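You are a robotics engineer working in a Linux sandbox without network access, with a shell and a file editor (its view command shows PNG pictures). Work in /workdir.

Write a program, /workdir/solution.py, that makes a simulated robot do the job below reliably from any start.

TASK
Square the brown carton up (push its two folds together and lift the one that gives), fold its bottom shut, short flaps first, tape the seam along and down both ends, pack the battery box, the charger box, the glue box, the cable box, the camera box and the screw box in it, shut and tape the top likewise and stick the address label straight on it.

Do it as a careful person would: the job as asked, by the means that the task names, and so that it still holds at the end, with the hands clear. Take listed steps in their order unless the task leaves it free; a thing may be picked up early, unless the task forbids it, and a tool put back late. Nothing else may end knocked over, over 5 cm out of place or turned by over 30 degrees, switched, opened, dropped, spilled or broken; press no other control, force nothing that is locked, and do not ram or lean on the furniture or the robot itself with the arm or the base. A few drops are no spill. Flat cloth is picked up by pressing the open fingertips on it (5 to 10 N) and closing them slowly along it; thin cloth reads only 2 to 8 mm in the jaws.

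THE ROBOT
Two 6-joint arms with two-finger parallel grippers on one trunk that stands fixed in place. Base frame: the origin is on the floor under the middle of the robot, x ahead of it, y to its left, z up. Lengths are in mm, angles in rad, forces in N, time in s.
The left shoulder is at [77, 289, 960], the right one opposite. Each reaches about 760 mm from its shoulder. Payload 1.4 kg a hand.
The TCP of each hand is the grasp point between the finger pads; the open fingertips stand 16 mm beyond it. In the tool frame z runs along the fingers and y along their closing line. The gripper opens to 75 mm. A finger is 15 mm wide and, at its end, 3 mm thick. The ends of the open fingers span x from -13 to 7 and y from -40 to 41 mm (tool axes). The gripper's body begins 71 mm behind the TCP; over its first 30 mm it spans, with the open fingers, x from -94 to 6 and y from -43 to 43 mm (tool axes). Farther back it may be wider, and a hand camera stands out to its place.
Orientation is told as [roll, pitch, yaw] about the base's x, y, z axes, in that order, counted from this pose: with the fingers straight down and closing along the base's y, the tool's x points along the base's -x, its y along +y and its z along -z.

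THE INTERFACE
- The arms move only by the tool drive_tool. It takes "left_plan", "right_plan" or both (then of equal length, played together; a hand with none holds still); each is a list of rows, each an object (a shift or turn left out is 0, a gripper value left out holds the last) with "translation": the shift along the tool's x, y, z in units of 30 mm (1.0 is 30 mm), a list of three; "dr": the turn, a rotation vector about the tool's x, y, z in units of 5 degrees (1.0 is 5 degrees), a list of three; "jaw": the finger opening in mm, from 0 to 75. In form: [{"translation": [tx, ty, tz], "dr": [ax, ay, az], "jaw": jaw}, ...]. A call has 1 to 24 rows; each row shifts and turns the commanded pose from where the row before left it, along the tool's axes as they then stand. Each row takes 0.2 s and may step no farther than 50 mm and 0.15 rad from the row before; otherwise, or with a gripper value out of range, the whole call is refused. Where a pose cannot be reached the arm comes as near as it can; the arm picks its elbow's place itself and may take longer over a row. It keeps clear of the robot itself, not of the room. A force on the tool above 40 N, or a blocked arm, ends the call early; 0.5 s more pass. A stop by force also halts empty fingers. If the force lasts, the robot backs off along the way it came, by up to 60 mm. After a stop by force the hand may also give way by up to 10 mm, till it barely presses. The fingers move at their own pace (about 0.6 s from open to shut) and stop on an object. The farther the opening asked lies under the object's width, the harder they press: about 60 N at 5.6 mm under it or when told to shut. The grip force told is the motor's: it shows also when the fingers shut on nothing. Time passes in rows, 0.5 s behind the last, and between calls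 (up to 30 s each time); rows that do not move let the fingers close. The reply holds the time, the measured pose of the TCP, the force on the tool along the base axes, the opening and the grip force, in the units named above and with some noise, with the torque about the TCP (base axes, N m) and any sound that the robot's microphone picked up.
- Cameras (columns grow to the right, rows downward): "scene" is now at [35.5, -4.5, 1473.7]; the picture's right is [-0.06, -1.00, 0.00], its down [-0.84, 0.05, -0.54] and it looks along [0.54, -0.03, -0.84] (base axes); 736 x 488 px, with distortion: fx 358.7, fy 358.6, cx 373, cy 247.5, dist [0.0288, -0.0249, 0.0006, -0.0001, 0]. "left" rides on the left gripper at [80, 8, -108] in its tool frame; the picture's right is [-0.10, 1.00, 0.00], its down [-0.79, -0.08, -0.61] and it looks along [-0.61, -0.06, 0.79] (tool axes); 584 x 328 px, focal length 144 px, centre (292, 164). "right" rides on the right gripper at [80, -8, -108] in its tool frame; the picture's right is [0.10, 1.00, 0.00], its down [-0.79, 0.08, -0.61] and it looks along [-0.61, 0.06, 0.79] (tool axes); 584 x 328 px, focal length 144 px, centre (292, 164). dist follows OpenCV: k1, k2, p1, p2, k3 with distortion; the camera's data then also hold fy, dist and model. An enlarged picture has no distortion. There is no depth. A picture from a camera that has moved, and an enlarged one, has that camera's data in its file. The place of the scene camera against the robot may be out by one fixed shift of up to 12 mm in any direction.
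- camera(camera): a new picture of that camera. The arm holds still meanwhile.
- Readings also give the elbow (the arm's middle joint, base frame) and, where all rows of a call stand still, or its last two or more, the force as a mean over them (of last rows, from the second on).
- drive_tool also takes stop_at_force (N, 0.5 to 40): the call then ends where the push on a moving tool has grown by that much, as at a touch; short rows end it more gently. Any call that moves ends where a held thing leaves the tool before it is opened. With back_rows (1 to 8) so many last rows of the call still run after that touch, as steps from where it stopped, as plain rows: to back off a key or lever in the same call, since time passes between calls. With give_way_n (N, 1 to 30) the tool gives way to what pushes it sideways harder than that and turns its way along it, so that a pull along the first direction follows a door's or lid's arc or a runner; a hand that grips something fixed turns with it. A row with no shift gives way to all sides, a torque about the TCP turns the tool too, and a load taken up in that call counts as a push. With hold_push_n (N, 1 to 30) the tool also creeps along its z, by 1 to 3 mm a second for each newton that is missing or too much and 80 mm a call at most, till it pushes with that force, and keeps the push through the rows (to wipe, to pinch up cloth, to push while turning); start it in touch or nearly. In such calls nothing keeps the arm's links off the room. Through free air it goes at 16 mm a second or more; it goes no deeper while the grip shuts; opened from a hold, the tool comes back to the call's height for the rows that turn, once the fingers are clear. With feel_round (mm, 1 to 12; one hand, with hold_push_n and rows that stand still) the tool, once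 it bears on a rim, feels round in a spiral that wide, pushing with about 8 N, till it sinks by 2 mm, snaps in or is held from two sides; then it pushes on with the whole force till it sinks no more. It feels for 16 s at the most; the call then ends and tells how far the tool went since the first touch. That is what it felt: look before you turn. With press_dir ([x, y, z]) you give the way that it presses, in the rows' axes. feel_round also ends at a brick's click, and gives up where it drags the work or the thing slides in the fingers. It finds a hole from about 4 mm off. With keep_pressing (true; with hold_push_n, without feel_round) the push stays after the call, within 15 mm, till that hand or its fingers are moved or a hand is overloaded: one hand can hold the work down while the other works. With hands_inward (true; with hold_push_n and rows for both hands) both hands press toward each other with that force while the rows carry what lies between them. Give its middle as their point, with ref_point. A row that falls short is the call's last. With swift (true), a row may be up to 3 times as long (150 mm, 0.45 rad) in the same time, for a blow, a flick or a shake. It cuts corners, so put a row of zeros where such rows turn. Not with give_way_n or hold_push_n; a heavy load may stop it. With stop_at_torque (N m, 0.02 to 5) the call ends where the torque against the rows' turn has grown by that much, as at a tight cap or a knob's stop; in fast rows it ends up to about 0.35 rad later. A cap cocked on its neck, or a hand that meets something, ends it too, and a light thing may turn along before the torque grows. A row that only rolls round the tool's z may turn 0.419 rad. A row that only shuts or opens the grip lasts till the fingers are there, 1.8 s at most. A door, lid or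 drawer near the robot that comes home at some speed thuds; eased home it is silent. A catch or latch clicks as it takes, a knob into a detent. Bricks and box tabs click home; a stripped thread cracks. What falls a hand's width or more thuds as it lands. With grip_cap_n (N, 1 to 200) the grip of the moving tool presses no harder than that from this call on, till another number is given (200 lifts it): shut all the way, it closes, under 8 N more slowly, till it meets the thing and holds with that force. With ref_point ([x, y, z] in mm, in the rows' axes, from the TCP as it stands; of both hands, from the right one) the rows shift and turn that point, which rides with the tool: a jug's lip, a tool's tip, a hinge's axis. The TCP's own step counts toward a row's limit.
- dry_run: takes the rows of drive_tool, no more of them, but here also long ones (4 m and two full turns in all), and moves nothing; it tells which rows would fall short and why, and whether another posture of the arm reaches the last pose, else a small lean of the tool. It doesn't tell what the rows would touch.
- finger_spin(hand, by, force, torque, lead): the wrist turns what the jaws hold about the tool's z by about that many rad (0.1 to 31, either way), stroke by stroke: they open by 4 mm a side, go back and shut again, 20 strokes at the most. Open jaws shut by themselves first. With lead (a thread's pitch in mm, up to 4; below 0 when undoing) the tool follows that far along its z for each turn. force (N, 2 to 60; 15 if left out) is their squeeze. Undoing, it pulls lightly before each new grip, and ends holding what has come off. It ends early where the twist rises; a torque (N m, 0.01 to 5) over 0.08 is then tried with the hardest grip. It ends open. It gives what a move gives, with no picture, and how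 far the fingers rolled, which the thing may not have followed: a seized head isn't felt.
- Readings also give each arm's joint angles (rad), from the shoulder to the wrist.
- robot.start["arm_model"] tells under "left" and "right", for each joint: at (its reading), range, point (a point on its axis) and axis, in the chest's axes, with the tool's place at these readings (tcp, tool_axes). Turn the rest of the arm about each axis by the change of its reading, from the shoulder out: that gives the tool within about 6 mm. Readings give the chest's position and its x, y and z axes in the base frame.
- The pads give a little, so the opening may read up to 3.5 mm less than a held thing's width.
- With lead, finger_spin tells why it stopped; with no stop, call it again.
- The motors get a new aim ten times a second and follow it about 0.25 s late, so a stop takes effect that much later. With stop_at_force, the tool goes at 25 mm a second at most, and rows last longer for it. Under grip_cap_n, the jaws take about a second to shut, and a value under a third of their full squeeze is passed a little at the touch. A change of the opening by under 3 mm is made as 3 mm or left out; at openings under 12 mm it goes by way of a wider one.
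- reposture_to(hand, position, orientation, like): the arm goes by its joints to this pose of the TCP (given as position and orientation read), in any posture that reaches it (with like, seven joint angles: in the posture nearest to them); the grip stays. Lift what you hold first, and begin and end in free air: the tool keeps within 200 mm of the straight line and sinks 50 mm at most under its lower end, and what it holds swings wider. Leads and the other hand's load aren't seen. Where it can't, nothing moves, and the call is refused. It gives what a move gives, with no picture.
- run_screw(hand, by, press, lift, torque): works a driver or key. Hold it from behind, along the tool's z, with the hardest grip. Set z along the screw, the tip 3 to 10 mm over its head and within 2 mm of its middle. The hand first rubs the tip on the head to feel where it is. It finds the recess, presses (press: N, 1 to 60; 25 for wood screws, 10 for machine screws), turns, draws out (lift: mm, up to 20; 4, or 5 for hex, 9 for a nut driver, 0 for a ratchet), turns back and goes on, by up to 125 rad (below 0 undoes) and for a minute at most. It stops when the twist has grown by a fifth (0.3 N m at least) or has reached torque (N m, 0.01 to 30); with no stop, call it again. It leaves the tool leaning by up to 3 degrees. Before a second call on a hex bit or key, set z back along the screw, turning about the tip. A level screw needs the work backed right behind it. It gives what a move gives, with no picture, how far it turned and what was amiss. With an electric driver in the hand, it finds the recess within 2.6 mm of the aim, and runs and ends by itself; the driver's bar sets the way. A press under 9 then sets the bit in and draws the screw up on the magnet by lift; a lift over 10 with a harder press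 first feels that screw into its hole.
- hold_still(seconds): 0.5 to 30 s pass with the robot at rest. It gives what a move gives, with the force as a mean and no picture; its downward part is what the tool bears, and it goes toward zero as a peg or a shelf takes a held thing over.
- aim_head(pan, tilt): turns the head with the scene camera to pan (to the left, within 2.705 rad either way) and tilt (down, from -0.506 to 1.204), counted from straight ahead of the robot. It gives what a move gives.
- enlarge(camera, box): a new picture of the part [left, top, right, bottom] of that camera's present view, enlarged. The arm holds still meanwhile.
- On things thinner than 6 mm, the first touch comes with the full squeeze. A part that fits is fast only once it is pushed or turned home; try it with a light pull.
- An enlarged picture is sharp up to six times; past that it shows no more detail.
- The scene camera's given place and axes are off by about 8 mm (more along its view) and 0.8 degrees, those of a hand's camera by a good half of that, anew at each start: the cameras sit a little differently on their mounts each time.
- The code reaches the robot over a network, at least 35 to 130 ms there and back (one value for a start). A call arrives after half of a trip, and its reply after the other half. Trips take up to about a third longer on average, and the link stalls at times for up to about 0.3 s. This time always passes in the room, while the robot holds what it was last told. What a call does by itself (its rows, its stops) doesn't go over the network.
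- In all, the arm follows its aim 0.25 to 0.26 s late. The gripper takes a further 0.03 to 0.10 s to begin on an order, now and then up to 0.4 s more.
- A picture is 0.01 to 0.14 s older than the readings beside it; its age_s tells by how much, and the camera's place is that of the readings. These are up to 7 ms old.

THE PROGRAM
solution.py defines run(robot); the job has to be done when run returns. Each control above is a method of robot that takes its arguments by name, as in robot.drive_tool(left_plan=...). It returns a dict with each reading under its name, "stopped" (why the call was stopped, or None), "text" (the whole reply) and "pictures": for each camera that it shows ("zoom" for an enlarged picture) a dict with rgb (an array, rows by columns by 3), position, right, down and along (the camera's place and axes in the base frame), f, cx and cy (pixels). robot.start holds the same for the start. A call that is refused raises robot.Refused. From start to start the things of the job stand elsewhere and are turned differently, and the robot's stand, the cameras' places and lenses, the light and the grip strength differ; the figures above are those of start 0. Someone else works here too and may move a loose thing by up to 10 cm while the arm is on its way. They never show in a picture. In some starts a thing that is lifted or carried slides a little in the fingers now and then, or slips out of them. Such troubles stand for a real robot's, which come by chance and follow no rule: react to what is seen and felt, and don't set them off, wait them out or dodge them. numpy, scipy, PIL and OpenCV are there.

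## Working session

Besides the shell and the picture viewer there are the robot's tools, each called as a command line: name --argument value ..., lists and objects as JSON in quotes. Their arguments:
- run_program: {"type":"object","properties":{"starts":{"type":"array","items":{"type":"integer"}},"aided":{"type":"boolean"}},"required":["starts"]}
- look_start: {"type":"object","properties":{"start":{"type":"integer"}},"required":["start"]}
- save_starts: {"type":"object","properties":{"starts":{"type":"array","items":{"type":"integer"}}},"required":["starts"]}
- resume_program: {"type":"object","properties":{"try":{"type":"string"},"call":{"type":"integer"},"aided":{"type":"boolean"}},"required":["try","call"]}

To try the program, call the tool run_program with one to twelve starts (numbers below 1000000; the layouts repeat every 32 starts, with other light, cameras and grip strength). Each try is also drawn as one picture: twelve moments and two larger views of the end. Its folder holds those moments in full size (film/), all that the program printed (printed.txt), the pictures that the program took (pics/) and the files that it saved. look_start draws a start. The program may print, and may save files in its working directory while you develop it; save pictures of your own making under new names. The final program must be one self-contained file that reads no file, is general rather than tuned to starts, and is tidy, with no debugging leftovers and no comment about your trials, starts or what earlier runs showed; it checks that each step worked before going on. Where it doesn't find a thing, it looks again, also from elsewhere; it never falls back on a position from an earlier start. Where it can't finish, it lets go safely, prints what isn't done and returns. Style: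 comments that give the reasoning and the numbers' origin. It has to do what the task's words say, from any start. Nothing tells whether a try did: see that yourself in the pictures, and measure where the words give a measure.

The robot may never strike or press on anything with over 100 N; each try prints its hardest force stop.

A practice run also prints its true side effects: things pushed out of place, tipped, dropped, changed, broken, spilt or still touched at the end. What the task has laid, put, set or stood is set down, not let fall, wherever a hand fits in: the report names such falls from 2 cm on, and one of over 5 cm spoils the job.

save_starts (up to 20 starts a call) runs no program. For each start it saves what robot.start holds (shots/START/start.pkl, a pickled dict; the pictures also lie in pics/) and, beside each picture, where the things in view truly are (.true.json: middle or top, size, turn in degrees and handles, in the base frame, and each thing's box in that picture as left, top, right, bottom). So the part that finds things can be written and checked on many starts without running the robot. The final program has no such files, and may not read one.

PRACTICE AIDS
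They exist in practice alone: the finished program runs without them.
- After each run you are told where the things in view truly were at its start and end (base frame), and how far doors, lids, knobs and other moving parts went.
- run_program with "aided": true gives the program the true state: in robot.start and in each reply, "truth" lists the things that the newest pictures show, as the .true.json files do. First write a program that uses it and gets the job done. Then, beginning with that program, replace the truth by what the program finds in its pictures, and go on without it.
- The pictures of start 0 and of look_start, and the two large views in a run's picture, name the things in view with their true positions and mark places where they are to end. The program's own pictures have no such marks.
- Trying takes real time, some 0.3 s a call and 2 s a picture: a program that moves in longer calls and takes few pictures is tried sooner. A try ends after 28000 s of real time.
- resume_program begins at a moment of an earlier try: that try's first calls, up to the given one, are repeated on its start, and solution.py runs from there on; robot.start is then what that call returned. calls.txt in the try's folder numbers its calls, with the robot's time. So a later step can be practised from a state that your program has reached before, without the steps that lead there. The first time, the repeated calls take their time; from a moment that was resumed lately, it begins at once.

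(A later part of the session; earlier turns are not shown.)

```bash
cd /workdir && cat src/scene.py src/plan.py
```

```text
# ---------------------------------------------------------------- what is where

# Here the arms are out of the scene camera's way.
REST = both(lambda hand: (vec(150, 540 * SIDE[hand], 1000), leaning(60 * SIDE[hand], 0, 0)))
# Pan and tilt of the head: the first shows the whole table, the others are for a second look.
HEAD = ((-0.15, 1.0), (0.2, 1.0), (-0.5, 0.95))
# Fingertip places and leanings from which the left hand looks at the table (mirrored for the right one).
# They turn every joint far enough to tell its zero from the others'.
SURVEY = (((330, 260, 900), (-20, 0, 0, 0)), ((400, 130, 880), (-30, 5, 0, -70)), ((400, 60, 900), (-35, 10, 0, 70)),
          ((430, -20, 900), (-45, 25, 25, 0)), ((350, 120, 900), (-30, 10, -35, 20)), ((450, 60, 930), (-40, 65, 0, 90)),
          ((280, 120, 900), (-45, -12, 0, -30)), ((400, 80, 900), (0, 20, -42, 0)))
# A thing counts as seen when this share of its outline lies on edges of the right colour.
SEEN = 0.5


class Scene:
    """What is known about the things on the table, and moves that keep clear of them."""

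    def __init__(self, robot, arms):
        self.robot, self.arms, self.grey = robot, arms, {}
        self.world = {key: np.zeros(len(spread)) for key, spread in ERRORS.items()}
        self.world.update({name: np.zeros(3) for name in ("gun", *BOXES)}, slip=np.zeros(6),
                          label=vec(0, 0, 0, LABEL_HEIGHT), carton=vec(0, 0, 0, 2, *[0] * 9))
        self.on_table, self.feeder, self.overview = set(), None, None

    def look(self, camera, box=None):
        if box is None:
            picture = self.robot.camera(camera=camera)["pictures"][camera]
        else:
            picture = self.robot.enlarge(camera=camera, box=box)["pictures"]["zoom"]
        view = View(picture, camera, self.arms.reply)
        # The cameras keep their exposure, so the table's grey is measured once.
        if camera not in self.grey:
            self.grey[camera] = view.table_grey(self.world)
        view.balance(self.grey[camera])
        return view

    def look_closer(self, *names):
        """An enlarged scene picture of these things, with 20 px to spare around them."""
        self.overview.q = both(lambda hand: read_joints(self.arms.reply, hand))
        corners = np.vstack([points for name in names for _, points in self.overview.shape(name, self.world)])
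        pixels, size = self.overview.pixels(corners, self.world), vec(*self.overview.light.shape[::-1])
        half = size / 2 * np.clip(((np.ptp(pixels, axis=0) + 40) / size).max(), 0.2, 1)
        middle = np.clip((pixels.min(0) + pixels.max(0)) / 2, half, size - half)
        return self.look("scene", [int(edge) for edge in (*(middle - half), *(middle + half))])

    def aim(self, pan, tilt):
        self.robot.aim_head(pan=pan, tilt=tilt)
        self.overview = self.look("scene")

    def locate(self, name, views, spread=(15, 15, 8), play=25):
        """Correct a thing's state from these views. False, with the state as it was, if it is not there."""
        before = self.world[name]
        if fit(self.world, views, [name], {name: spread}, (play, 10, 4)) > SEEN:
            return True
        self.world[name] = before
        return False

    def find(self, name, fresh=True):
        """Seek a flat thing on the whole table, if need be with the head turned elsewhere."""
        try:
            for k, aim in enumerate(HEAD):
                if fresh or k:
                    self.aim(*aim)
                place, score = search(self.overview, self.world, name, (self.on_table | {"board"}) - {name})
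                self.world[name] = np.r_[place, self.world[name][3:]]
                if score > 0.3 and self.locate(name, [self.look_closer(name) if fresh or k else self.overview], (25, 25, 12), 40):
                    self.on_table.add(name)
                    return
        finally:
            if k:
                self.aim(*HEAD[0])
        raise Failed(f"the {name} is not in sight")

    def turn_right_way_round(self, view):
        """The flat carton's upper layer has a dark slot 170 mm from its left fold and 240 from its right one."""
        state = self.world["carton"]

        def darkness(y):
            line = [[local(state, x, y + across, TABLE + 13) for across in range(-9, 10)] for x in (-120, -100, -80, 80, 100, 120)]
            return -np.nanmean(np.min(lookup(view.light, view.pixels(np.array(line), self.world)), axis=1))

        if darkness(-HALF_LONG) > darkness(HALF_LONG - 2 * HALF_WIDE):
            self.world["carton"] = np.r_[local(state, 0, -2 * HALF_WIDE, 0)[:2], wrap(state[2] + 180), state[3:]]

    def survey(self):
        """Find everything, then let both hands look at it: one fit of all the pictures gives the things' places
        together with the errors of the cameras and the arms."""
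        world, marks = self.world, ["carton", *BOXES]
        self.rest()
        self.aim(*HEAD[0])
        world["table"] = find_table(self.overview, world)
        world["board"] = find_board(self.overview, world)
        for name in ("gun", "carton", "label", *BOXES):
            self.find(name, fresh=False)
        self.feeder = world["label"][:3]
        views = [self.look_closer("carton", "gun"), self.look_closer("label", *BOXES)]
        self.turn_right_way_round(views[0])
        for hand in HANDS:
            own, mirror = [], vec(SIDE[hand], 1, SIDE[hand], SIDE[hand])
            for (x, y, z), lean in SURVEY:
                self.go(hand, tip_at(vec(x, y if hand == "left" else -y - 80, z), leaning(*mirror * lean)))
                own.append(self.look(hand))
            self.rest(hand)
            fit(world, own, marks + ["fingers"], {key: ERRORS[key] for key in (hand, hand + " camera")}, (40, 20, 10))
            views += own
        if fit(world, views, marks + ["fingers"], {**ERRORS, **dict.fromkeys(marks, (30, 30, 10))}, (8, 5, 3)) < 0.6:
            raise Failed("the cameras do not agree on where the things are")
        for hand in HANDS:
            self.arms.arm[hand].calibrate(world[hand])
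        world["table"], world["board"] = find_table(self.overview, world), find_board(self.overview, world)
        if not (self.locate("gun", views[:1]) and self.locate("label", views[1:2])):
            raise Failed("the tape gun or the label is not where it was first seen")
        self.feeder = world["label"][:3]

    def fixtures(self):
        """The blocks that stay: the board, made thick, and the feeder with the label that juts from it."""
        if self.feeder is None:
            return []
        middle, K, half = cuboid(shape_of("board", *self.world["board"]), turn(Z, self.world["board"][2]) @ turn(Y, BOARD_LEAN))
        return [(middle + 40 * K[:, 0], K, half + 40 * X), (local(self.feeder, 14, 0, TABLE + 38), turn(Z, self.feeder[2]), vec(72, 60, 38))]

    def block_of(self, name, state=None):
        state = self.world[name] if state is None else state
        if name in BOXES:
            return (*on_table(state, TABLE + BOXES[name][2] / 2), vec(*BOXES[name]) / 2)
        if name == "gun":
            return (*on_table(state, GUN_HEIGHT), vec(155, 64, 29))
        return cuboid(shape_of(name, *state), turn(Z, state[2]))

    def blocks(self, *but):
        return self.fixtures() + [self.block_of(name) for name in self.on_table - {"label", *but}]

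    def room(self, hand, pose, blocks, push=(0, 0, 0), jaw=0.0, carried=None):
        """1 or more where a pose is well within reach and clear of the blocks, below 0 where it cannot be taken.
        The robot tests its stand against the command, which lies beyond the pose by the bend of the joints."""
        arm = self.arms.arm[hand]
        q = arm.joints(*pose)
        if slack(q) < 0:
            return slack(q) / 0.1
        q = q + arm.bend(q, vec(*push))
        return min(slack(q) / 0.1, gap(arm_balls(hand, pose_for(hand, q), jaw), [STAND]) / 12,
                   gap(arm_balls(hand, pose, jaw, arm.carried if carried is None else carried), blocks) / 12)

    def go(self, hand, pose, jaw=None, but=()):
        """A free move: straight in the joints if that is clear, else raised, else drawn in toward the shoulder."""
        arms, arm = self.arms, self.arms.arm[hand]
        start, end, drawn_in = arm.q, arm.joints(*pose), arm.joints(*REST[hand])
        if slack(end) < 0:
            raise Failed(f"the {hand} hand cannot reach {np.round(pose[0])}")
        other = HANDS[hand == "left"]
        other_arm = arm_balls(other, arms.goal(other), arms.width(other), arms.arm[other].carried)
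        blocks, width = self.blocks(*but) + [STAND, TABLE_TOP], max(arms.width(hand), jaw or 0)
        pace = 0.6 if len(arm.carried) else 1.0

        def raised(q, by):
            return np.clip(q + vec(0, -by, 0, by, 0, 0), np.minimum(q, LOW + 0.05), np.maximum(q, HIGH - 0.05))

        def rating(route):
            path = [arm.goal] + arms.arc(hand, route, 0.6)
            gaps = np.array([min(gap(balls, blocks), gap_between(balls, other_arm) - 20)
                             for balls in (arm_balls(hand, step, width, arm.carried) for step in path)])
            # 20 mm are wanted, except near an end that has less itself.
            steps = np.arange(len(path))
            return 1.2 + (gaps - np.minimum(20, np.minimum(gaps[0] + 4 * steps, gaps[-1] + 4 * steps[::-1]))).min() / 10

        routes = [[start, end]] + [[start, raised(start, a), raised(end, b), end]
                                   for a, b in ((0, 0.15), (0.15, 0), (0.15, 0.15), (0, 0.3), (0.3, 0), (0.3, 0.3), (0.5, 0.5))]
        routes += [[start, raised(start, a), np.r_[start[0], drawn_in[1:]], np.r_[end[0], drawn_in[1:]], raised(end, a), end] for a in (0.2, 0.4)]
        route, mark = best_of(routes, rating)
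        if mark < -1.5:
            raise Failed(f"the {hand} hand has no clear way to {np.round(pose[0])}")
        arm.trim[:] = 0
        arms.play({hand: arms.arc(hand, route, pace)}, jaw=None if jaw is None else {hand: jaw}, push={hand: np.zeros(3)})

    def rest(self, *hands):
        for hand in hands or HANDS:
            if apart(self.arms.goal(hand), REST[hand])[0] > 30 or self.arms.width(hand) > 5:
                self.go(hand, REST[hand], jaw=0)

    def see_carton(self, *others):
        """Look at the standing carton. If it is not as expected, seek it at the middle of the brown patch, turned
        either way, and also in the other given states."""
        state = self.world["carton"]
        spread = (15, 15, 8, 6, *np.where(state[4:12] == 90, 3, 12))
        if self.locate("carton", [self.look_closer("carton")], spread):
            return
        self.aim(*HEAD[0])
        brown = patches(from_above(self.overview, self.world, self.overview.likeliest("card"), TABLE + 90) > 0.5, 150 ** 2)
        found = []
        for guess, turned in itertools.product((state, *others) if brown else (), range(-45, 46, 15)):
            trial = {**self.world, "carton": np.r_[brown[0].mean(0), guess[2] + turned, guess[3:]]}
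            found.append((fit(trial, [self.overview], ["carton"], {"carton": (50, 50, 12, 25, *spread[4:])}, (60, 25, 10, 4)), trial["carton"]))
        self.world["carton"] = max(found, key=lambda pair: pair[0], default=(0, state))[1]
        if not self.locate("carton", [self.look_closer("carton")], spread):
            self.world["carton"] = state
            raise Failed("the carton is not in sight as it should be")


# ---------------------------------------------------------------- where to work

LEDGE_PUSH = vec(2, 0, -10)
# Both arms reach a seam only when it runs slantwise, from far right to near left.
TAPING_YAW = 42.0
# Height of the shut flaps when the carton is upside down, and when it is upright.
TOP = {tipped: MIDDLE[tipped] + HALF_HIGH + 3 for tipped in (1, 3)}


class Plan:
    """The work places. Each is the one nearest to a handy spot at which all the poses of its step are in reach and
    clear of the fixtures. keep_out is the space that the steps need, as balls; loose things must leave it."""

    def __init__(self, scene):
        self.scene, self.near = scene, scene.world["table"][0][0]
        self.fixtures, self.keep_out = scene.fixtures(), np.zeros((0, 4))
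        flat, handy = scene.world["carton"][:3], vec(np.clip(self.near + 110, 400, 430), -50, 0)
        xs, ys = range(340, 461, 15), range(-5, -171, -15)
        self.tipping = self.choose(places_near(handy, xs, ys, [0]), self.tipping_needs)
        self.taping = self.choose(places_near(handy + (0, -30, TAPING_YAW), xs, ys, [TAPING_YAW]), self.taping_needs)
        self.packing = self.choose([self.tipping] + places_near(self.tipping, xs, ys, [0]), self.packing_needs)
        options = places_near(flat, range(425, 561, 15), range(-60, -261, -20), (-8, 0, 8, 16))
        self.squaring = self.choose([flat] * (abs(flat[2]) < 20) + options, self.squaring_needs)
        self.drag_stops = self.drag_route(flat)

    def choose(self, places, needs):
        def rating(place):
            covered, support, poses = needs(place)
            mark = min(gap(covered, self.fixtures) / 12, (place[0] - self.near - support) / 15)
            for hand, pose, push, carried in poses:
                if mark < rating.best:
                    break
                mark = min(mark, self.scene.room(hand, pose, self.fixtures, push, carried=carried))
            rating.best = max(rating.best, mark)
            return mark

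        rating.best = -math.inf
        place, _ = best_of(places, rating)
        covered, _, poses = needs(place)
        self.keep_out = np.vstack([self.keep_out, covered, *(arm_balls(hand, pose, 0, carried) for hand, pose, _, carried in poses)])
        self.keep_out = self.keep_out[self.keep_out[:, 2] - self.keep_out[:, 3] < TABLE + 75]
        return place

    def pokes(self, way, blocks):
        """For each hand the lean with which it can follow these stops, and the worse of the two ratings."""
        tips = way[-1][2] > 0
        leans = [(forward, inward) for inward in (42, 50, 58) for forward in ((70, 64, 76, 58) if tips else (40, 55, 25, 10))]

        def rating(hand, lean):
            mark = math.inf
            for stop, off in ((way[0], 40), (way[-1], 40), (way[0], 0), (way[len(way) // 2], 0), (way[-1], 0)):
                push = turn(Z, stop[1]) @ Y * -SIDE[hand] * (0 if off else 10)
                mark = min(mark, self.scene.room(hand, poke_pose(hand, stop, lean, off), blocks, push))
                if mark < -1:
                    break
            return mark

        found = both(lambda hand: best_of(leans, functools.partial(rating, hand)))
        return both(lambda hand: found[hand][0]), min(mark for _, mark in found.values())

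    def poking(self, way):
        leans, _ = self.pokes(way, self.fixtures)
        for hand, stop, off in itertools.product(HANDS, (way[0], way[-1]), (0, 40)):
            yield hand, poke_pose(hand, stop, leans[hand], off), turn(Z, stop[1]) @ Y * -SIDE[hand] * (0 if off else 10), EMPTY

    @staticmethod
    def folding(place, top):
        for hand in HANDS:
            for angle, off in ((0, 18), (90, 3)):
                yield hand, short_flap_pose(hand, place, top, angle, off), (0, 0, 0), EMPTY
                yield hand, long_flap_pose(hand, place, top, angle, off), (0, 0, 0), EMPTY

    def squaring_needs(self, place):
        """What the carton covers, how far the place must be from the table's edge, and the poses."""
        def poses():
            yield "left", ledge_pose(place, -150, TABLE), (0, 0, -3), EMPTY
            yield "left", ledge_pose(place, -129, TABLE + CARD), LEDGE_PUSH, EMPTY
            for angle in (0, 30, 148):
                yield "right", lifting_pose(place, angle), (0, 0, 0), EMPTY
            yield "right", shifted(lifting_pose(place, 0), -20 * Y), (0, 0, 0), EMPTY
            yield from self.poking(moving_way(place, self.tipping, 0))
        return flat_footprint(place, HALF_LONG + 70), 150, poses()

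    def tipping_needs(self, place):
        def poses():
            yield from self.folding(place, TOP[1])
            for tipped in (0, 1):
                yield from self.poking(tipping_way(place, place, tipped))
        return footprint(place, (-148, 148), (-126, 126)), 50, poses()

    def taping_needs(self, place):
        held = gun_in_hand(np.zeros(6))

        def poses():
            for tipped, top in TOP.items():
                for along, up, pitch in ((-165, -55, 25), (-130, 12, 25), (135, 10, -55), (135, -52, -58), (170, -52, -50), (170, 50, -40)):
                    yield "right", taping_pose(place, held, along, top + up, pitch), (0, 0, 0), gun_balls(held)
                yield "left", straddle_pose(place, top, 0), (0, 0, -11), EMPTY
                yield "left", pin_pose(place, top, 0), (0, 0, -11), EMPTY
                yield from self.poking(moving_way(self.tipping, place, tipped))
        return np.vstack([footprint((*place[:2], yaw), (-92, 92), (-126, 140)) for yaw in (0, place[2] / 2, place[2])]), 65, poses()

    def packing_needs(self, place):
        def poses():
            yield from self.folding(place, TOP[3])
            yield "left", entry_pose(place, 24), (0, 0, 0), EMPTY
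            for name in BOXES:
                yield "left", packing_pose(place, name, grasps_for(name, upright=True)[0]), (0, 0, 0), EMPTY
        return footprint(place, (-92, 92), (-126, 126)), 40, poses()

    def drag_route(self, start):
        """Where the flat carton is dragged to: straight to the squaring place, or by way of one other."""
        end, blocks = self.squaring, self.fixtures + [STAND]
        if distance(start, end) < 1:
            return []
        least = min(10, *(gap(flat_footprint(place), blocks) for place in (start, end)))

        def swept(stops):
            return [flat_between(a, b, t) for a, b in zip([start] + stops, stops) for t in np.linspace(0, 1, 2 + int(distance(a, b) / 30))]

        def rating(stops):
            return min(min(1.3 + (gap(flat_footprint(place), blocks) - least) / 10, (local(place, 0, -HALF_WIDE, 0)[0] - self.near - 80) / 15)
                       for place in swept(stops))

        halfway = flat_between(start, end, 0.5)
        detours = places_near(halfway, halfway[0] + np.arange(-90, 31, 30), halfway[1] + np.arange(-120, 61, 30), (start[2], halfway[2], end[2]))
        stops, _ = best_of([[end]] + [[via, end] for via in detours], rating)
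        self.keep_out = np.vstack([self.keep_out, *map(flat_footprint, swept(stops))])
        return stops

    def grasp_room(self, name, state, grasp, blocks):
        """The rating of a grasp on a thing at this place, with the fingers open, and of the pose above it."""
        hand, pose = hand_for(name), compose(frame_of(name, state), grasp)
        jaw = width_in(name, grasp) + 14
        mark = self.scene.room(hand, pose, blocks, jaw=jaw, carried=EMPTY)
        return mark if mark < -1 else min(mark, self.scene.room(hand, shifted(pose, 55 * Z), blocks, jaw=jaw, carried=EMPTY))

    def out_of_the_way(self, name, state):
        """The rating of a place for a box or the gun: outside the work, and handy when its turn comes."""
        mark = gap(self.keep_out, [self.scene.block_of(name, state)]) / 8
        if mark < 0:
            return mark - 2
        standing = (*on_table(self.packing, TABLE + 95), vec(HALF_WIDE + 8, HALF_LONG + 8, 95))
        blocks = self.scene.blocks(name, "carton") + [standing]
        return min(mark, 0.5 + best_of(grasps_for(name, upright=True), lambda grasp: self.grasp_room(name, state, grasp, blocks))[1])

    def parking(self, name, grasp):
        """The best place for a thing that will be held with this grasp, and its rating."""
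        (near, right), (_, left) = self.scene.world["table"]
        state, others = self.scene.world[name], self.scene.blocks(name)
        if name == "gun":
            options = places_near(state, np.arange(near + 60, 600, 25), np.arange(max(right + 110, -760), -380, 25), range(20, 71, 10))
        else:
            # Filling up from the near left corner leaves the most room for the rest.
            corner = vec(near, min(left, 480), 0)
            options = places_near(corner, np.arange(near + 35, 560, 15), np.arange(corner[1] - 30, 0, -15), [0])
            options = [option + (0, 0, yaw) for option in options for yaw in (0, 180, -90, 90, -45, 135)]

        def rating(option):
            middle, K, half = self.scene.block_of(name, option)
            extent = np.abs(K) @ half
            mark = 1.0 if name == "gun" else min(option[0] - extent[0] - near, left - option[1] - extent[1]) / 8
            if mark >= 0:
                mark = min(mark, (gap(footprint(option, (-half[0], half[0]), (-half[1], half[1])), others) - 12) / 10)
            if mark >= 0:
                mark = min(mark, self.grasp_room(name, option, grasp, others))
            return mark - 5 if mark < 0 else min(mark, self.out_of_the_way(name, option))

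        return best_of(options, rating)
```

```bash
cd /workdir && head -330 src/job.py
```

```text
# ---------------------------------------------------------------- the job

class Job:
    def __init__(self, robot):
        self.robot, self.arms = robot, Arms(robot)
        self.scene = Scene(robot, self.arms)
        self.world, self.plan = self.scene.world, None
        self.held, self.packed, self.gun_home = {}, set(), None

    @property
    def carton(self):
        return self.world["carton"]

    @property
    def tipped(self):
        return round(self.carton[TIPPED])

    def expect(self, entries, values):
        """Note what a move should have done to the carton, so that the next look seeks it there."""
        state = self.carton.copy()
        state[entries] = values
        self.world["carton"] = state

    def flaps(self, short):
        """The entries of the state for the short or the long flaps that are uppermost."""
        return np.array([0, 2]) + (4 if self.tipped == 1 else 8) + (0 if short else 1)

    def check_carton(self, *others):
        self.scene.rest(*(hand for hand in HANDS if hand not in self.held))
        self.scene.see_carton(*others)

    # ---- taking and putting

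    def holds(self, hand):
        """Whether the hand still has its load; a lost one is forgotten."""
        if hand in self.held and self.held[hand][0] != "label" and self.arms.width(hand) < 10:
            print(f"the {self.held[hand][0]} has slipped out")
            self.forget(hand)
        return hand in self.held

    def forget(self, hand):
        arm = self.arms.arm[hand]
        arm.load, arm.point, arm.carried = (0.0, np.zeros(3)), TIP, EMPTY
        self.held.pop(hand, None)

    def note_grip(self, hand, name, grasp):
        arm, held = self.arms.arm[hand], inverse(grasp)
        self.held[hand] = name, grasp
        self.scene.on_table.discard(name)
        if name == "gun":
            arm.load, arm.carried = (GUN_WEIGHT, held[0] + held[1] @ GUN_BALANCE), gun_balls(held)
        else:
            arm.carried = box_balls(name, held)

    def best_grasp(self, name, grasps):
        blocks = self.scene.blocks(name)
        return best_of(grasps, lambda grasp: self.plan.grasp_room(name, self.world[name], grasp, blocks))

    def take(self, name, grasp):
        """Pick a thing up. False if it has been moved, so that the grasp must be chosen anew."""
        arms, scene, hand = self.arms, self.scene, hand_for(name)
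        planned, width = compose(frame_of(name, self.world[name]), grasp), width_in(name, grasp)
        jaw = best_of((width + 24, width + 14), lambda jaw: 2 * scene.room(hand, planned, scene.blocks(name), jaw=jaw))[0]
        scene.go(hand, shifted(planned, 55 * Z), jaw=min(jaw, 75))
        if not scene.locate(name, [scene.look(hand)], play=15):
            scene.rest(hand)
            scene.find(name)
            return False
        pose = compose(frame_of(name, self.world[name]), grasp)
        if np.any(np.array(apart(pose, planned)) > (12, 8)):
            return False
        arms.line(hand, shifted(pose, 28 * Z), step=15)
        arms.settle(hand, tries=3)
        arms.line(hand, pose, step=8)
        arms.settle(hand, within=2, tries=1)
        arms.grip(hand, 0, grip_cap_n=200 if name == "gun" else 40)
        if not 10 < arms.grip(hand, 0) < width + 8:
            arms.grip(hand, min(jaw, 75))
            arms.shift(hand, 55 * Z, step=15)
            raise Failed(f"the fingers did not close on the {name}")
        self.note_grip(hand, name, grasp)
        arms.shift(hand, 55 * Z, step=12)
        return self.holds(hand)

    def lower(self, hand, pose):
        """The last 10 mm and 2 more, so that the load stands before the fingers open."""
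        arms = self.arms
        arms.line(hand, shifted(pose, 10 * Z), step=12)
        arms.settle(hand, within=2, tries=2)
        arms.line(hand, shifted(pose, -2 * Z), step=4)
        if not self.holds(hand):
            raise Failed("the load was lost on the way")
        self.forget(hand)

    def put(self, hand, place):
        name, grasp = self.held[hand]
        pose = compose(frame_of(name, place), grasp)
        self.scene.go(hand, shifted(pose, 55 * Z))
        self.lower(hand, pose)
        self.arms.grip(hand, min(self.arms.width(hand) + 16, 75), grip_cap_n=200)
        self.world[name] = np.array(place[:3])
        self.scene.on_table.add(name)
        self.arms.shift(hand, 55 * Z, step=15)
        self.scene.locate(name, [self.scene.look(hand)], play=15)

    def refind(self, name):
        """Seek a thing that is neither in a hand nor known to be on the table."""
        if name not in self.scene.on_table and not self.holds(hand_for(name)):
            self.scene.rest()
            self.scene.find(name)

    def park(self, name):
        """Move a box or the gun out of the way of the work, to where it can be taken upright."""
        hand = hand_for(name)
        for _ in range(4):
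            self.refind(name)
            if self.holds(hand):
                break
            grasps, blocks = grasps_for(name), self.scene.blocks(name)
            marks = [min(self.plan.grasp_room(name, self.world[name], grasp, blocks), 0.6) for grasp in grasps]
            likely = [grasps[k] for k in np.argsort(np.negative(marks), kind="stable")[:4] if marks[k] > -0.5]
            if not likely:
                raise Failed(f"the {name} lies out of reach")
            self.take(name, best_of(likely, lambda grasp: 0.5 + self.plan.parking(name, grasp)[1])[0])
        else:
            raise Failed(f"the {name} could not be picked up")
        self.put(hand, self.plan.parking(*self.held[hand])[0])

    def fetch(self, name):
        """Take a box or the gun with the upright grasp that its use needs."""
        for _ in range(5):
            self.refind(name)
            if self.holds(hand_for(name)):
                return
            grasp, mark = self.best_grasp(name, grasps_for(name, upright=True))
            if mark < 0.1:
                self.park(name)
            else:
                self.take(name, grasp)
        raise Failed(f"the {name} could not be picked up")

    # ---- getting ready

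    def look_round(self):
        self.scene.survey()
        self.plan, self.gun_home = Plan(self.scene), self.world["gun"].copy()

    def make_room(self):
        """Things in the way go first, the leftmost before the others; those that are only hemmed in may be free then."""
        for hand, (name, _) in list(self.held.items()):
            self.park(name)
        for limit in (-1.9, 0.6):
            for name in sorted(("gun", *BOXES), key=lambda name: -self.world[name][1]):
                self.refind(name)
                if self.plan.out_of_the_way(name, self.world[name]) < limit:
                    self.park(name)

    def see_flat(self):
        self.scene.rest()
        if not self.scene.locate("carton", [self.scene.look_closer("carton")], play=40):
            self.scene.find("carton")
            self.scene.turn_right_way_round(self.scene.look_closer("carton"))

    def slide_flat(self, end):
        """Two fingertips press on the flat carton, 4 N each, and take it along."""
        arms, start = self.arms, self.carton[:3]
        across, blocks = turn(Z, -(start[2] + wrap(end[2] - start[2]) / 2)) @ Y, self.scene.blocks("carton")

        def poses(hand, option):
            spot = vec(0, -HALF_WIDE, TABLE + 2 * CARD) + SIDE[hand] * option[0] * across
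            way = [local(flat_between(start, end, t), *spot) for t in np.linspace(0, 1, 5)]
            facing = heading(way[2] - vec(60, 300 * SIDE[hand], 0))
            return [tip_at(point, leaning(facing, option[1], 0, 60 * SIDE[hand])) for point in way]

        def rating(hand, option):
            return min(self.scene.room(hand, pose, blocks, (0, 0, -4)) for pose in poses(hand, option)[::2])

        spreads = (150, 110) if abs(across[1]) > 0.8 else (110,)
        ways = both(lambda hand: poses(hand, best_of(itertools.product(spreads, (15, 30, 45, 0, 55)), functools.partial(rating, hand))[0]))
        for hand in HANDS:
            self.scene.go(hand, shifted(ways[hand][0], 35 * Z), jaw=0)
        arms.together(lambda hand: shifted(ways[hand][0], 12 * Z), step=12)
        arms.together(lambda hand: ways[hand][0], lambda hand: -4 * Z, step=4)
        slip = both(lambda hand: (arms.spot(hand) - arms.spot(hand, ways[hand][0])) * (1, 1, 0))
        arms.follow(both(lambda hand: [shifted(pose, slip[hand]) for pose in ways[hand][1:]]), step=8)
        for _ in range(2):
            # Friction holds the soft arms back: they go on by what they lack.
            lack = both(lambda hand: (arms.spot(hand, ways[hand][-1]) + slip[hand] - arms.spot(hand)) * (1, 1, 0))
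            arms.together(lambda hand: shifted(arms.goal(hand), 0.8 * lack[hand]), step=6)
        arms.together(lambda hand: shifted(arms.goal(hand), -arms.lag(hand) * (1, 1, 0)))
        arms.together(lambda hand: shifted(arms.goal(hand), 35 * Z), lambda hand: 0 * Z, step=9)
        self.expect(slice(3), end)

    def lay_ready(self):
        """Drag the flat carton to the squaring place, 30 degrees at most at a time."""
        self.see_flat()
        stops = self.plan.drag_route(self.carton[:3]) if distance(self.carton, self.plan.squaring) > 12 else []
        for stop in stops:
            for _ in range(8):
                if distance(self.carton, stop) < (12 if stop is stops[-1] else 25):
                    break
                self.slide_flat(flat_between(self.carton, stop, 30 / max(30, abs(wrap(stop[2] - self.carton[2])))))
                self.see_flat()
            else:
                raise Failed("the flat carton does not follow the fingers")

    # ---- squaring up

    def hold_ledge(self):
        """The lower layer's flap juts 4 mm beyond the upper one's, with a gap between them: the left fingertip feels
        for the table, goes into that gap and holds the lower layer down."""
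        arms, scene = self.arms, self.scene
        arms.arm["left"].point = TIP_CORNER
        scene.go("left", ledge_pose(self.carton, -150, TABLE + 30), jaw=0, but=["carton"] * (self.carton[WALLS] < 10))
        if not scene.locate("carton", [scene.look("left")], (4, 4, 1), play=10):
            raise Failed("the carton is not where it was")
        place = self.carton[:3]
        arms.line("left", ledge_pose(place, -150, TABLE + 10), step=10)
        arms.settle("left")
        arms.line("left", ledge_pose(place, -150, TABLE - 5), step=4)
        table = arms.spot("left")[2]
        for ahead in (-146, -129):
            arms.line("left", ledge_pose(place, ahead, table + 6), step=4)
            arms.settle("left", within=1, tries=3)
        arms.line("left", ledge_pose(place, -129, table + 3), push=turn(Z, place[2]) @ LEDGE_PUSH, rows=5)

    def raise_wall(self, place, angles, table, force=1.5):
        push = turn(Z, place[2]) @ vec(0, sin(angles[-1] + 30), cos(angles[-1])) * force
        self.arms.follow({"right": [lifting_pose(place, angle, table) for angle in angles]}, push={"right": push}, step=6)

    def square_once(self):
        arms, scene, table = self.arms, self.scene, TABLE + 2.5
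        self.hold_ledge()
        place, walls, K = self.carton[:3], self.carton[WALLS], turn(Z, self.carton[2])
        if walls < 25:
            beside = shifted(lifting_pose(place, 0), -K @ Y * 17)
            scene.go("right", shifted(beside, 30 * Z), jaw=0, but=["carton"])
            arms.line("right", shifted(beside, 10 * Z), step=10)
            arms.settle("right", within=2, tries=2)
            arms.line("right", shifted(beside, -3 * Z), push=-4 * Z, step=4)
            table = arms.spot("right")[2]
            arms.line("right", tip_at(local(place, -35, -286, table), beside[1]), push=K @ vec(0, 5, -4), step=3)
            self.raise_wall(place, (3, 6, 10), table, 3)
            self.raise_wall(place, (15, 20, 30, 40), table)
            self.expect(WALLS, 38)
            if not scene.locate("carton", [scene.look_closer("carton")], (8, 8, 3, 10)) or self.carton[WALLS] < 20:
                self.raise_wall(place, (30, 20, 10, 3), table, 0)
                self.expect(WALLS, 2)
                raise Failed("the right fold did not give")
            walls = 40
        else:
            walls = max(walls - 25, 20)
            scene.go("right", shifted(lifting_pose(place, walls), -K @ Y * 40), jaw=0, but=["carton"])
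        # The creases spring back by a third, and less the longer they are held: so the walls go as far as they can.
        self.raise_wall(place, np.linspace(walls, 90, 6), table)
        self.raise_wall(place, (105, 120, 135, 148), table)
        arms.hold(8)
        self.raise_wall(place, (135, 120, 105, 90, 75, 60), table, 0)
        arms.shift("right", K @ vec(0, -50, 20))
        arms.line("left", arms.goal("left"), push=0 * Z, rows=3)
        arms.shift("left", K @ vec(-20, 0, 35), step=10)
        self.expect(WALLS, 88)

    def square_up(self):
        for _ in range(4):
            if self.carton[WALLS] < 25:
                self.expect(WALLS, 2)
                self.lay_ready()
            self.square_once()
            self.arms.arm["left"].point = TIP
            self.check_carton(*(np.r_[self.carton[:3], walls, self.carton[4:]] for walls in (55, 5)))
            if self.carton[WALLS] > 85:
                return
        raise Failed("the walls spring back")

    # ---- moving the carton

    def carry(self, way_from):
        """Both fingertips squeeze the end walls with 10 N and take the carton through the stops that way_from gives."""
        arms, way = self.arms, way_from(self.carton)
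        leans, mark = self.plan.pokes(way, self.scene.blocks("carton"))
        if mark < -0.6:
            raise Failed("the hands cannot get at the carton's ends")

        def go(stop, off=0.0, squeeze=0.0, lift=0.0, **options):
            arms.together(lambda hand: poke_pose(hand, stop, leans[hand], off),
                          lambda hand: turn(Z, stop[1]) @ Y * -SIDE[hand] * squeeze + lift * Z, **options)

        for hand in HANDS:
            self.scene.go(hand, poke_pose(hand, way[0], leans[hand], 40), jaw=0)
        if not self.scene.locate("carton", [self.scene.look(hand) for hand in HANDS], (8, 8, 3, 3), play=15):
            raise Failed("the carton is not where it was")
        way = way_from(self.carton)
        go(way[0], 17)
        arms.settle(*HANDS, within=2, tries=2)
        go(way[0], 2, step=5)
        go(way[0], squeeze=10, rows=4)
        if abs(np.linalg.norm(arms.spot("left") - arms.spot("right")) - 2 * (HALF_LONG + CARD)) > 15:
            raise Failed("the fingertips are not on the end walls")
        lift = (1.5 + 0.8 * len(self.packed)) / 2
        for stop in way[1:]:
            go(stop, squeeze=10, lift=0 if stop is way[-1] else lift, step=10, swing=3)
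        go(way[-1], rows=4)
        go(way[-1], 40, step=8)

    def move_to(self, place):
        for _ in range(3):
            if distance(self.carton, place) < 14:
                return
            self.carry(lambda start: moving_way(start, place, self.tipped))
            self.expect(slice(3), place)
            self.check_carton()
        raise Failed("the carton does not go where it should")

    def tip_till(self, tipped):
        self.check_carton()
        for _ in range(5):
            if self.tipped == tipped:
                return
            self.move_to(self.plan.tipping)
            before = self.carton
            self.carry(lambda start: tipping_way(start, self.plan.tipping, self.tipped))
            self.expect([0, 1, 2, TIPPED], (*self.plan.tipping, self.tipped + 1))
            self.check_carton(before)
        raise Failed("the carton does not tip over")

    # ---- flaps
```

```bash
cd /workdir && tail -n +331 src/job.py; cat tmp/mock.py tmp/lay.py build.sh
```

```text
    def fold(self, pose_of, normal_of, angles, force, most):
        """Both fingertips follow their flaps; each pushes the harder the more its flap lags."""
        arms, forces = self.arms, both(lambda hand: force)
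        for last, angle in zip(angles, angles[1:]):
            for via in ((last + angle) / 2, angle, angle):
                arms.follow(both(lambda hand: [pose_of(hand, via), pose_of(hand, angle)]), step=9,
                            push=both(lambda hand: forces[hand] * normal_of(hand, angle)))
                lags = both(lambda hand: arms.lag(hand) @ normal_of(hand, angle))
                forces = both(lambda hand: np.clip(forces[hand] + 0.2 * lags[hand], 1, most))
                if max(lags.values()) < 8 or min(forces[hand] for hand in HANDS if lags[hand] >= 8) == most:
                    break

    def come_to_flaps(self, pose_of, normal_of, angle):
        for hand in HANDS:
            self.scene.go(hand, shifted(pose_of(hand, angle, 18), 35 * Z), jaw=0)
        self.arms.together(lambda hand: pose_of(hand, angle, 18), step=12)
        self.arms.settle(*HANDS, within=2.5, tries=2)
        self.arms.together(lambda hand: pose_of(hand, angle), lambda hand: 2 * normal_of(hand, angle), step=6)

    def fold_short_flaps(self):
        """They stay shut only after they have been bent far in and held there."""
        self.check_carton()
        self.move_to(self.plan.tipping if self.tipped == 1 else self.plan.packing)
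        arms, place, top, entries = self.arms, self.carton[:3], TOP[self.tipped], self.flaps(short=True)

        def pose_of(hand, angle, off=3.0):
            return short_flap_pose(hand, place, top, angle, off)

        def normal_of(hand, angle):
            return turn(Z, place[2]) @ vec(0, -SIDE[hand] * cos(angle), -sin(angle))

        first = min(0, *self.carton[entries])
        self.come_to_flaps(pose_of, normal_of, first)
        self.fold(pose_of, normal_of, (first, 20, 40, 60, 90, 120, 140, 155), 3, 4)
        arms.hold(4)
        arms.follow(both(lambda hand: [pose_of(hand, angle) for angle in (130, 100, 70, 50)]), push=both(lambda hand: 0 * Z), step=10)
        arms.together(lambda hand: shifted(arms.goal(hand), 75 * Z - 30 * normal_of(hand, 0)), step=20)
        self.expect(entries, 88)
        self.check_carton()

    def crease_long_flaps(self):
        """Held shut for a while, they spring back to about 53 degrees: near enough for one hand to shut both."""
        self.check_carton()
        self.move_to(self.plan.tipping if self.tipped == 1 else self.plan.packing)
        arms, place, top, entries = self.arms, self.carton[:3], TOP[self.tipped], self.flaps(short=False)

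        def pose_of(hand, angle, off=3.0):
            return long_flap_pose(hand, place, top, angle, off)

        def normal_of(hand, angle):
            return turn(Z, place[2]) @ vec(SIDE[hand] * cos(angle), 0, -sin(angle))

        first = min(self.carton[entries]) - 3
        self.come_to_flaps(pose_of, normal_of, first)
        self.fold(pose_of, normal_of, np.linspace(first, 90, 7), 5, 11)
        arms.together(lambda hand: pose_of(hand, 90), lambda hand: -9 * Z, rows=2)
        arms.hold(7)
        away = both(lambda hand: turn(Z, place[2]) @ Y * SIDE[hand])
        arms.follow(both(lambda hand: [pose_of(hand, 70), pose_of(hand, 45), shifted(pose_of(hand, 45), 20 * away[hand] + 25 * Z),
                                       shifted(pose_of(hand, 45), 150 * away[hand] + 25 * Z)]), push=both(lambda hand: 0 * Z), step=12)
        self.expect(entries, 53)
        self.check_carton()
        if min(self.carton[entries]) < 42:
            raise Failed("a long flap springs back too far")

    # ---- tape

    def see_gun_in_hand(self):
        if not self.holds("right"):
            raise Failed("the tape gun was lost")
        views = [self.scene.look("right"), self.scene.look_closer("slip")]
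        if not self.scene.locate("slip", views, (3, 1, 3, 2, 6, 3), play=15):
            raise Failed("the tape gun does not sit in the hand as it should")
        held = gun_in_hand(self.world["slip"])
        self.note_grip("right", "gun", inverse(held))
        self.arms.arm["right"].point = held[0] + held[1] @ ROLLER
        return held

    def shut_long_flaps(self, place, top):
        """The open left fingers come down astride the seam and close in as the flaps go down."""
        arms = self.arms
        arms.arm["left"].point = TIP_CORNER
        self.scene.go("left", straddle_pose(place, top, 75), jaw=75)
        arms.settle("left", within=2, tries=2)
        arms.line("left", straddle_pose(place, top, 44), step=10, jaw=68)
        for above, jaw, push in ((32, 58, (0, 0, -5)), (18, 48, (0, 0, -9)), (0, 42, (0, -2.5, -11))):
            arms.line("left", straddle_pose(place, top, above), push=turn(Z, place[2]) @ push, step=6, jaw=jaw, rows=2)
        if arms.lag("left")[2] < -12:
            raise Failed("the long flaps do not go down")

    def lay_tape(self):
        """Up the far right end wall, along the seam and down the other end, never leaving the card: tape holds only
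        where the roller has pressed it, and is cut as soon as it is pulled off the card. The soft hold lets the
        carton slide a little, so both edges are found by feel."""
        arms, scene, place, top = self.arms, self.scene, self.carton[:3], TOP[self.tipped]
        K, held, aside = turn(Z, place[2]), inverse(self.held["right"][1]), 0.0

        def roll(along, height, pitch, push=(0, 0), step=7):
            nonlocal aside
            arms.line("right", taping_pose(place, held, along, height, pitch, aside), push=K @ vec(0, *push), step=step, swing=4)
            if not self.holds("right"):
                raise Failed("the tape gun was lost")
            off, along, height = K.T @ (arms.spot("right") - vec(*place[:2], 0))
            aside = np.clip(aside - 0.5 * off, -14, 14)
            return along, height

        scene.go("right", taping_pose(place, held, -190, top - 20, 25))
        self.shut_long_flaps(place, top)
        roll(-160, top - 55, 25, step=15)
        held = self.see_gun_in_hand()
        roll(-150, top - 55, 25)
        arms.settle("right", within=3)
        arms.heard = ""
        wall, _ = roll(-135, top - 55, 25, (4, 0))
        wall, _ = roll(wall, top - 55, 25, (4, 0))
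        wall, _ = roll(wall, top - 12, 25, (4, 1))
        for up in range(-6, 24, 4):
            along, _ = roll(wall, top + up, 25, (4, 1))
            if along > wall + 10:
                break
        _, height = roll(along + 8, top + 12, 22, (1, -4))
        for along in (70, 105):
            _, height = roll(wall + along, height, 20, (1, -6))
        # The tape now holds the flaps; the left hand makes way and holds the carton by the far flap.
        arms.shift("left", 40 * Z, push=0 * Z, step=10)
        arms.arm["left"].point = TIP
        scene.go("left", pin_pose(place, top, 40), jaw=0, but=["carton"])
        arms.line("left", pin_pose(place, top, 0), push=-11 * Z, step=6)
        for along, pitch in ((140, 10), (175, 0), (205, -25), (235, -50)):
            _, height = roll(wall + along, height, pitch, (1, -6))
        for beyond in range(245, 285, 4):
            along, lower = roll(wall + beyond, height, -55, (1, -4))
            if lower < height - 8:
                break
        along, _ = roll(along, lower - 5, -58, (-4, -1))
        along, _ = roll(along, top - 30, -58, (-4, -1))
        along, _ = roll(along, top - 54, -58, (-4, -1))
        roll(along + 30, top - 54, -50)
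        roll(along + 30, top + 60, -40, step=12)
        arms.shift("left", vec(0, 30, 40), push=0 * Z, step=12)
        self.expect(np.r_[self.flaps(short=True), self.flaps(short=False)], 90)

    def tape(self):
        self.check_carton()
        if self.holds("right") and distance(self.carton, self.plan.taping) > 30:
            self.park("gun")
        if not self.holds("right"):
            self.move_to(self.plan.taping)
            self.world["slip"] = np.zeros(6)
            self.fetch("gun")
            self.check_carton()
        self.lay_tape()
        self.scene.rest("left")
        self.put("right", self.world["gun"])
        self.check_carton()

    # ---- packing

    def pack(self, name):
        arms, scene = self.arms, self.scene
        if not self.holds("left"):
            self.check_carton()
            self.move_to(self.plan.packing)
        self.fetch(name)
        place, grasp = self.carton[:3], self.held["left"][1]
        entry = best_of((entry_pose(place, lean) for lean in (12, 18, 24, 30)), lambda pose: scene.room("left", pose, []))[0]
        inside = packing_pose(place, name, grasp)
        scene.go("left", entry)
        arms.settle("left", within=3, tries=2)
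        arms.line("left", blend(entry, inside, 0.8), step=15)
        self.lower("left", inside)
        self.packed.add(name)
        arms.grip("left", arms.width("left") + 9, grip_cap_n=200)
        arms.line("left", blend(inside, entry, 0.2), step=8)
        arms.line("left", entry, step=20)

    # ---- label

    def take_label(self, roll):
        arms, scene = self.arms, self.scene
        scene.go("left", label_pose(self.world["label"], -95, LABEL_HEIGHT + 10, roll), jaw=26)
        place = self.world["label"]
        arms.line("left", label_pose(place, -75, LABEL_HEIGHT, roll), step=12)
        arms.settle("left")
        arms.line("left", label_pose(place, LABEL_GRIP, LABEL_HEIGHT, roll), step=6)
        arms.settle("left", tries=2)
        arms.grip("left", 0)
        self.held["left"] = "label", roll
        arms.follow({"left": [label_pose(place, LABEL_GRIP - back, LABEL_HEIGHT + up, roll) for back, up in ((10, 8), (30, 25), (60, 60), (100, 150))]}, step=7)
        # It hangs on from the fingertips, sagging a little.
        arms.arm["left"].carried = np.array([(0, 0.2 * roll / 90 * z, 16 + z, 38) for z in (30, 70)])

    def stick_label(self):
        """On the near long flap, long side along the seam, as the board shows it."""
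        arms, scene = self.arms, self.scene
        self.check_carton()
        if not scene.locate("label", [scene.look_closer("label")], (8, 8, 3)):
            scene.find("label")
        blocks = [scene.block_of("carton")]
        roll, _ = best_of((90, -90), lambda roll: min(scene.room("left", label_pose(self.world["label"], along, LABEL_HEIGHT, roll), blocks, jaw=26)
                                                      for along in (-95, LABEL_GRIP)))
        self.take_label(roll)
        top, spot = TOP[3], vec(*local(self.carton, -42, 0, 0)[:2], self.carton[2] - 90)
        scene.go("left", label_pose(spot, -11, top + 110, roll))
        arms.line("left", label_pose(spot, -11, top + 88, roll))
        arms.settle("left")
        arms.follow({"left": [label_pose(spot, along, top + up, roll) for along, up in ((-11, 70), (-21, 55), (-31, 35), (-39, 15), (-42, 5))]}, step=6)
        arms.arm["left"].carried = EMPTY

        def dab(along, across, then=lambda: None):
            pose = tip_at(local(spot, along, across, top), leaning(spot[2], -25, 25))
            arms.line("right", shifted(pose, 12 * Z), step=15)
            arms.line("right", pose, push=-4 * Z, step=4)
            then()
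            arms.line("right", shifted(pose, 12 * Z), push=0 * Z, step=6)

        def let_go():
            arms.grip("left", 14)
            arms.line("left", label_pose(spot, -85, top + 8, roll), step=5)
            self.forget("left")

        scene.go("right", tip_at(local(spot, 42, 0, top + 40), leaning(spot[2], -25, 25)), jaw=0)
        dab(42, 0, let_go)
        arms.line("left", label_pose(spot, -130, top + 50, roll))
        scene.rest("left")
        for along, across in ((0, 0), (-42, 22), (-42, -22), (42, -22), (42, 22)):
            dab(along, across)
        arms.shift("right", 40 * Z)
        self.check_carton()
        self.world["label"] = np.r_[spot, top]
        if not scene.locate("label", [scene.look_closer("carton")]):
            raise Failed("the label is not on the carton")

    def return_gun(self):
        for _ in range(4):
            self.refind("gun")
            if self.holds("right"):
                self.put("right", self.gun_home)
            # Well within the 50 mm and 30 degrees that are allowed.
            if np.linalg.norm((self.world["gun"] - self.gun_home)[:2]) < 25 and abs(wrap(self.world["gun"][2] - self.gun_home[2])) < 15:
                return
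            blocks = self.scene.blocks("gun")
            self.take("gun", best_of(grasps_for("gun"), lambda grasp: min(self.plan.grasp_room("gun", state, grasp, blocks)
                                                                         for state in (self.world["gun"], self.gun_home)))[0])
        raise Failed("the tape gun could not be put back")

    # ---- the whole

    def steps(self):
        closing = lambda end: [(f"fold the short {end} flaps", self.fold_short_flaps), (f"fold the long {end} flaps", self.crease_long_flaps),
                               (f"tape the {end}", self.tape)]
        return [("look round", self.look_round), ("make room", self.make_room), ("square the carton up", self.square_up),
                ("turn its bottom up", lambda: self.tip_till(1)), *closing("bottom"), ("stand it upright", lambda: self.tip_till(3)),
                *((f"pack the {name} box", functools.partial(self.pack, name)) for name in BOXES),
                *closing("top"), ("stick the label on", self.stick_label), ("put the tape gun back", self.return_gun),
                ("clear the hands", self.scene.rest)]

    def back_off(self):
        """Stop pushing, then draw the hands back along their fingers and up."""
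        arms = self.arms
        arms.together(arms.pose, lambda hand: 0 * Z, rows=3)
        for hand in HANDS:
            if not self.holds(hand):
                self.forget(hand)
            p, R = arms.goal(hand)
            away = best_of(((p - back * R[:, 2] + up * Z, R) for back, up in ((35, 35), (0, 45), (40, 0), (0, 0))),
                           lambda pose: 1 + self.scene.room(hand, pose, []))[0]
            arms.line(hand, away, step=12)

    def attempt(self, name, step):
        """Each step begins by looking, so after a mishap it can simply be begun again."""
        for _ in range(3):
            try:
                step()
                return True
            except (Failed, self.robot.Refused) as trouble:
                print(f"{name}: {trouble}")
            try:
                self.back_off()
            except (Failed, self.robot.Refused) as trouble:
                print(f"backing off: {trouble}")
        return False


def run(robot):
    job = Job(robot)
    steps = job.steps()
    for k, (name, step) in enumerate(steps):
        if not job.attempt(name, step):
            print("Not done:", "; ".join(name for name, _ in steps[k:]))
            return
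    print("The parcel is packed, taped and labelled.")
import sys,pickle,runpy,json,numpy as np
from scipy.spatial.transform import Rotation as Rot
sys.path.insert(0,'/workdir/src')
import core
class Mock:
    class Refused(Exception): pass
    def __init__(s,n):
        s.start=pickle.load(open(f'/workdir/shots/{n%32}/start.pkl','rb'))
        T={}
        for c in ['scene','left','right']:
            for t in json.load(open(f'/workdir/shots/{n%32}/pics/000_{c}.true.json'))['things']: T[t['name']]=t
        s.start['truth']=list(T.values())
        s.r=dict(s.start);s.n=0
        s.P={h:core.read_pose(s.start,h) for h in core.HANDS}
    def drive_tool(s,left_plan=None,right_plan=None,**k):
        s.n+=1;r=dict(s.r)
        for h,pl in (('left',left_plan),('right',right_plan)):
            if not pl: continue
            assert len(pl)<=24
            p,R=s.P[h];said=False
            for i,row in enumerate(pl):
                t=np.array(row.get('translation',[0,0,0]))*30;d=np.radians(np.array(row.get('dr',[0,0,0]))*5)
                assert np.linalg.norm(t)<=50 and np.linalg.norm(d)<=.15,(t,d)
                p=p+R@t;R=R@core.from_rotvec(d)
                if 'jaw' in row: r[h+'_width']=row['jaw']
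                if core.reach(h,p,R)<0 and not said: print('!!! call',s.n,h,'row',i,'unreachable',p.round(),core.joints_for(h,p,R));said=True
            s.P[h]=(p,R)
            q=core.joints_for(h,p,R)
            if q is not None: r[h+'_joint angles']=list(np.insert(q,2,0))
            r[h+'_position']=list(p);r[h+'_orientation']=list(Rot.from_matrix(R@core.DOWN.T).as_euler('xyz'))
        s.r=r;return r
    def __getattr__(s,name):
        def f(**k):
            s.n+=1
            r=dict(s.r);r['pictures']=dict(r['pictures']);r['pictures']['zoom']=r['pictures']['scene'];return r
        return f
if __name__=='__main__':
    import os;os.chdir('/workdir/tmp')
    runpy.run_path('/workdir/solution.py',init_globals={'MOCK':1})['run'](Mock(int(sys.argv[1])))
import json,numpy as np,cv2,math
def load(n):
    T={}
    for c in ['scene','left','right']:
        for t in json.load(open(f'/workdir/shots/{n}/pics/000_{c}.true.json'))['things']: T[t['name']]=t
    return T
if __name__=='__main__':
  ims=[]
  for n in range(32):
    T=load(n);im=np.full((190,330,3),255,np.uint8)
    px=lambda p:(int((550-p[1])/4),int((900-p[0])/4))
    def rect(c,sz,yaw,col,th=1):
        a=math.radians(yaw);u=np.array([math.cos(a),math.sin(a)]);v=np.array([-u[1],u[0]]);c=np.array(c[:2])
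        cv2.polylines(im,[np.array([px(c+u*i*sz[0]/2+v*j*sz[1]/2) for i,j in((1,1),(1,-1),(-1,-1),(-1,1))])],True,col,th)
    for x in range(200,900,200): cv2.line(im,px((x,550)),px((x,-770)),(225,225,225))
    for y in range(-600,600,300): cv2.line(im,px((900,y)),px((150,y)),(225,225,225) if y else (150,150,150))
    for k,t in T.items():
        if k.endswith('box'): rect(t['centre'],t['size'],t['yaw'],(255,0,0))
        elif 'label' in k or 'gun' in k: rect(t['centre'],t['size'],t['yaw'],(0,160,0))
        elif 'inside' in k:
            a=math.radians(t['yaw']+90);u=np.array([math.cos(a),math.sin(a)]);v=np.array([-u[1],u[0]]);o=np.array(t['top'][:2])+45*u
            rect(o-85*v,(273,410),t['yaw']+90,(0,100,200));rect(o,(273,240),t['yaw']+90,(0,60,120),2)
    cv2.putText(im,str(n),(5,20),0,.6,(0,0,255),2);cv2.rectangle(im,(0,0),(329,189),(0,0,0));ims.append(im)
  cv2.imwrite('/workdir/tmp/t.png',np.vstack([np.hstack(ims[i:i+4]) for i in range(0,32,4)]))
#!/bin/bash
cd /workdir; cat "$@" > solution.py; python3 -c "import ast;ast.parse(open('solution.py').read())"
```

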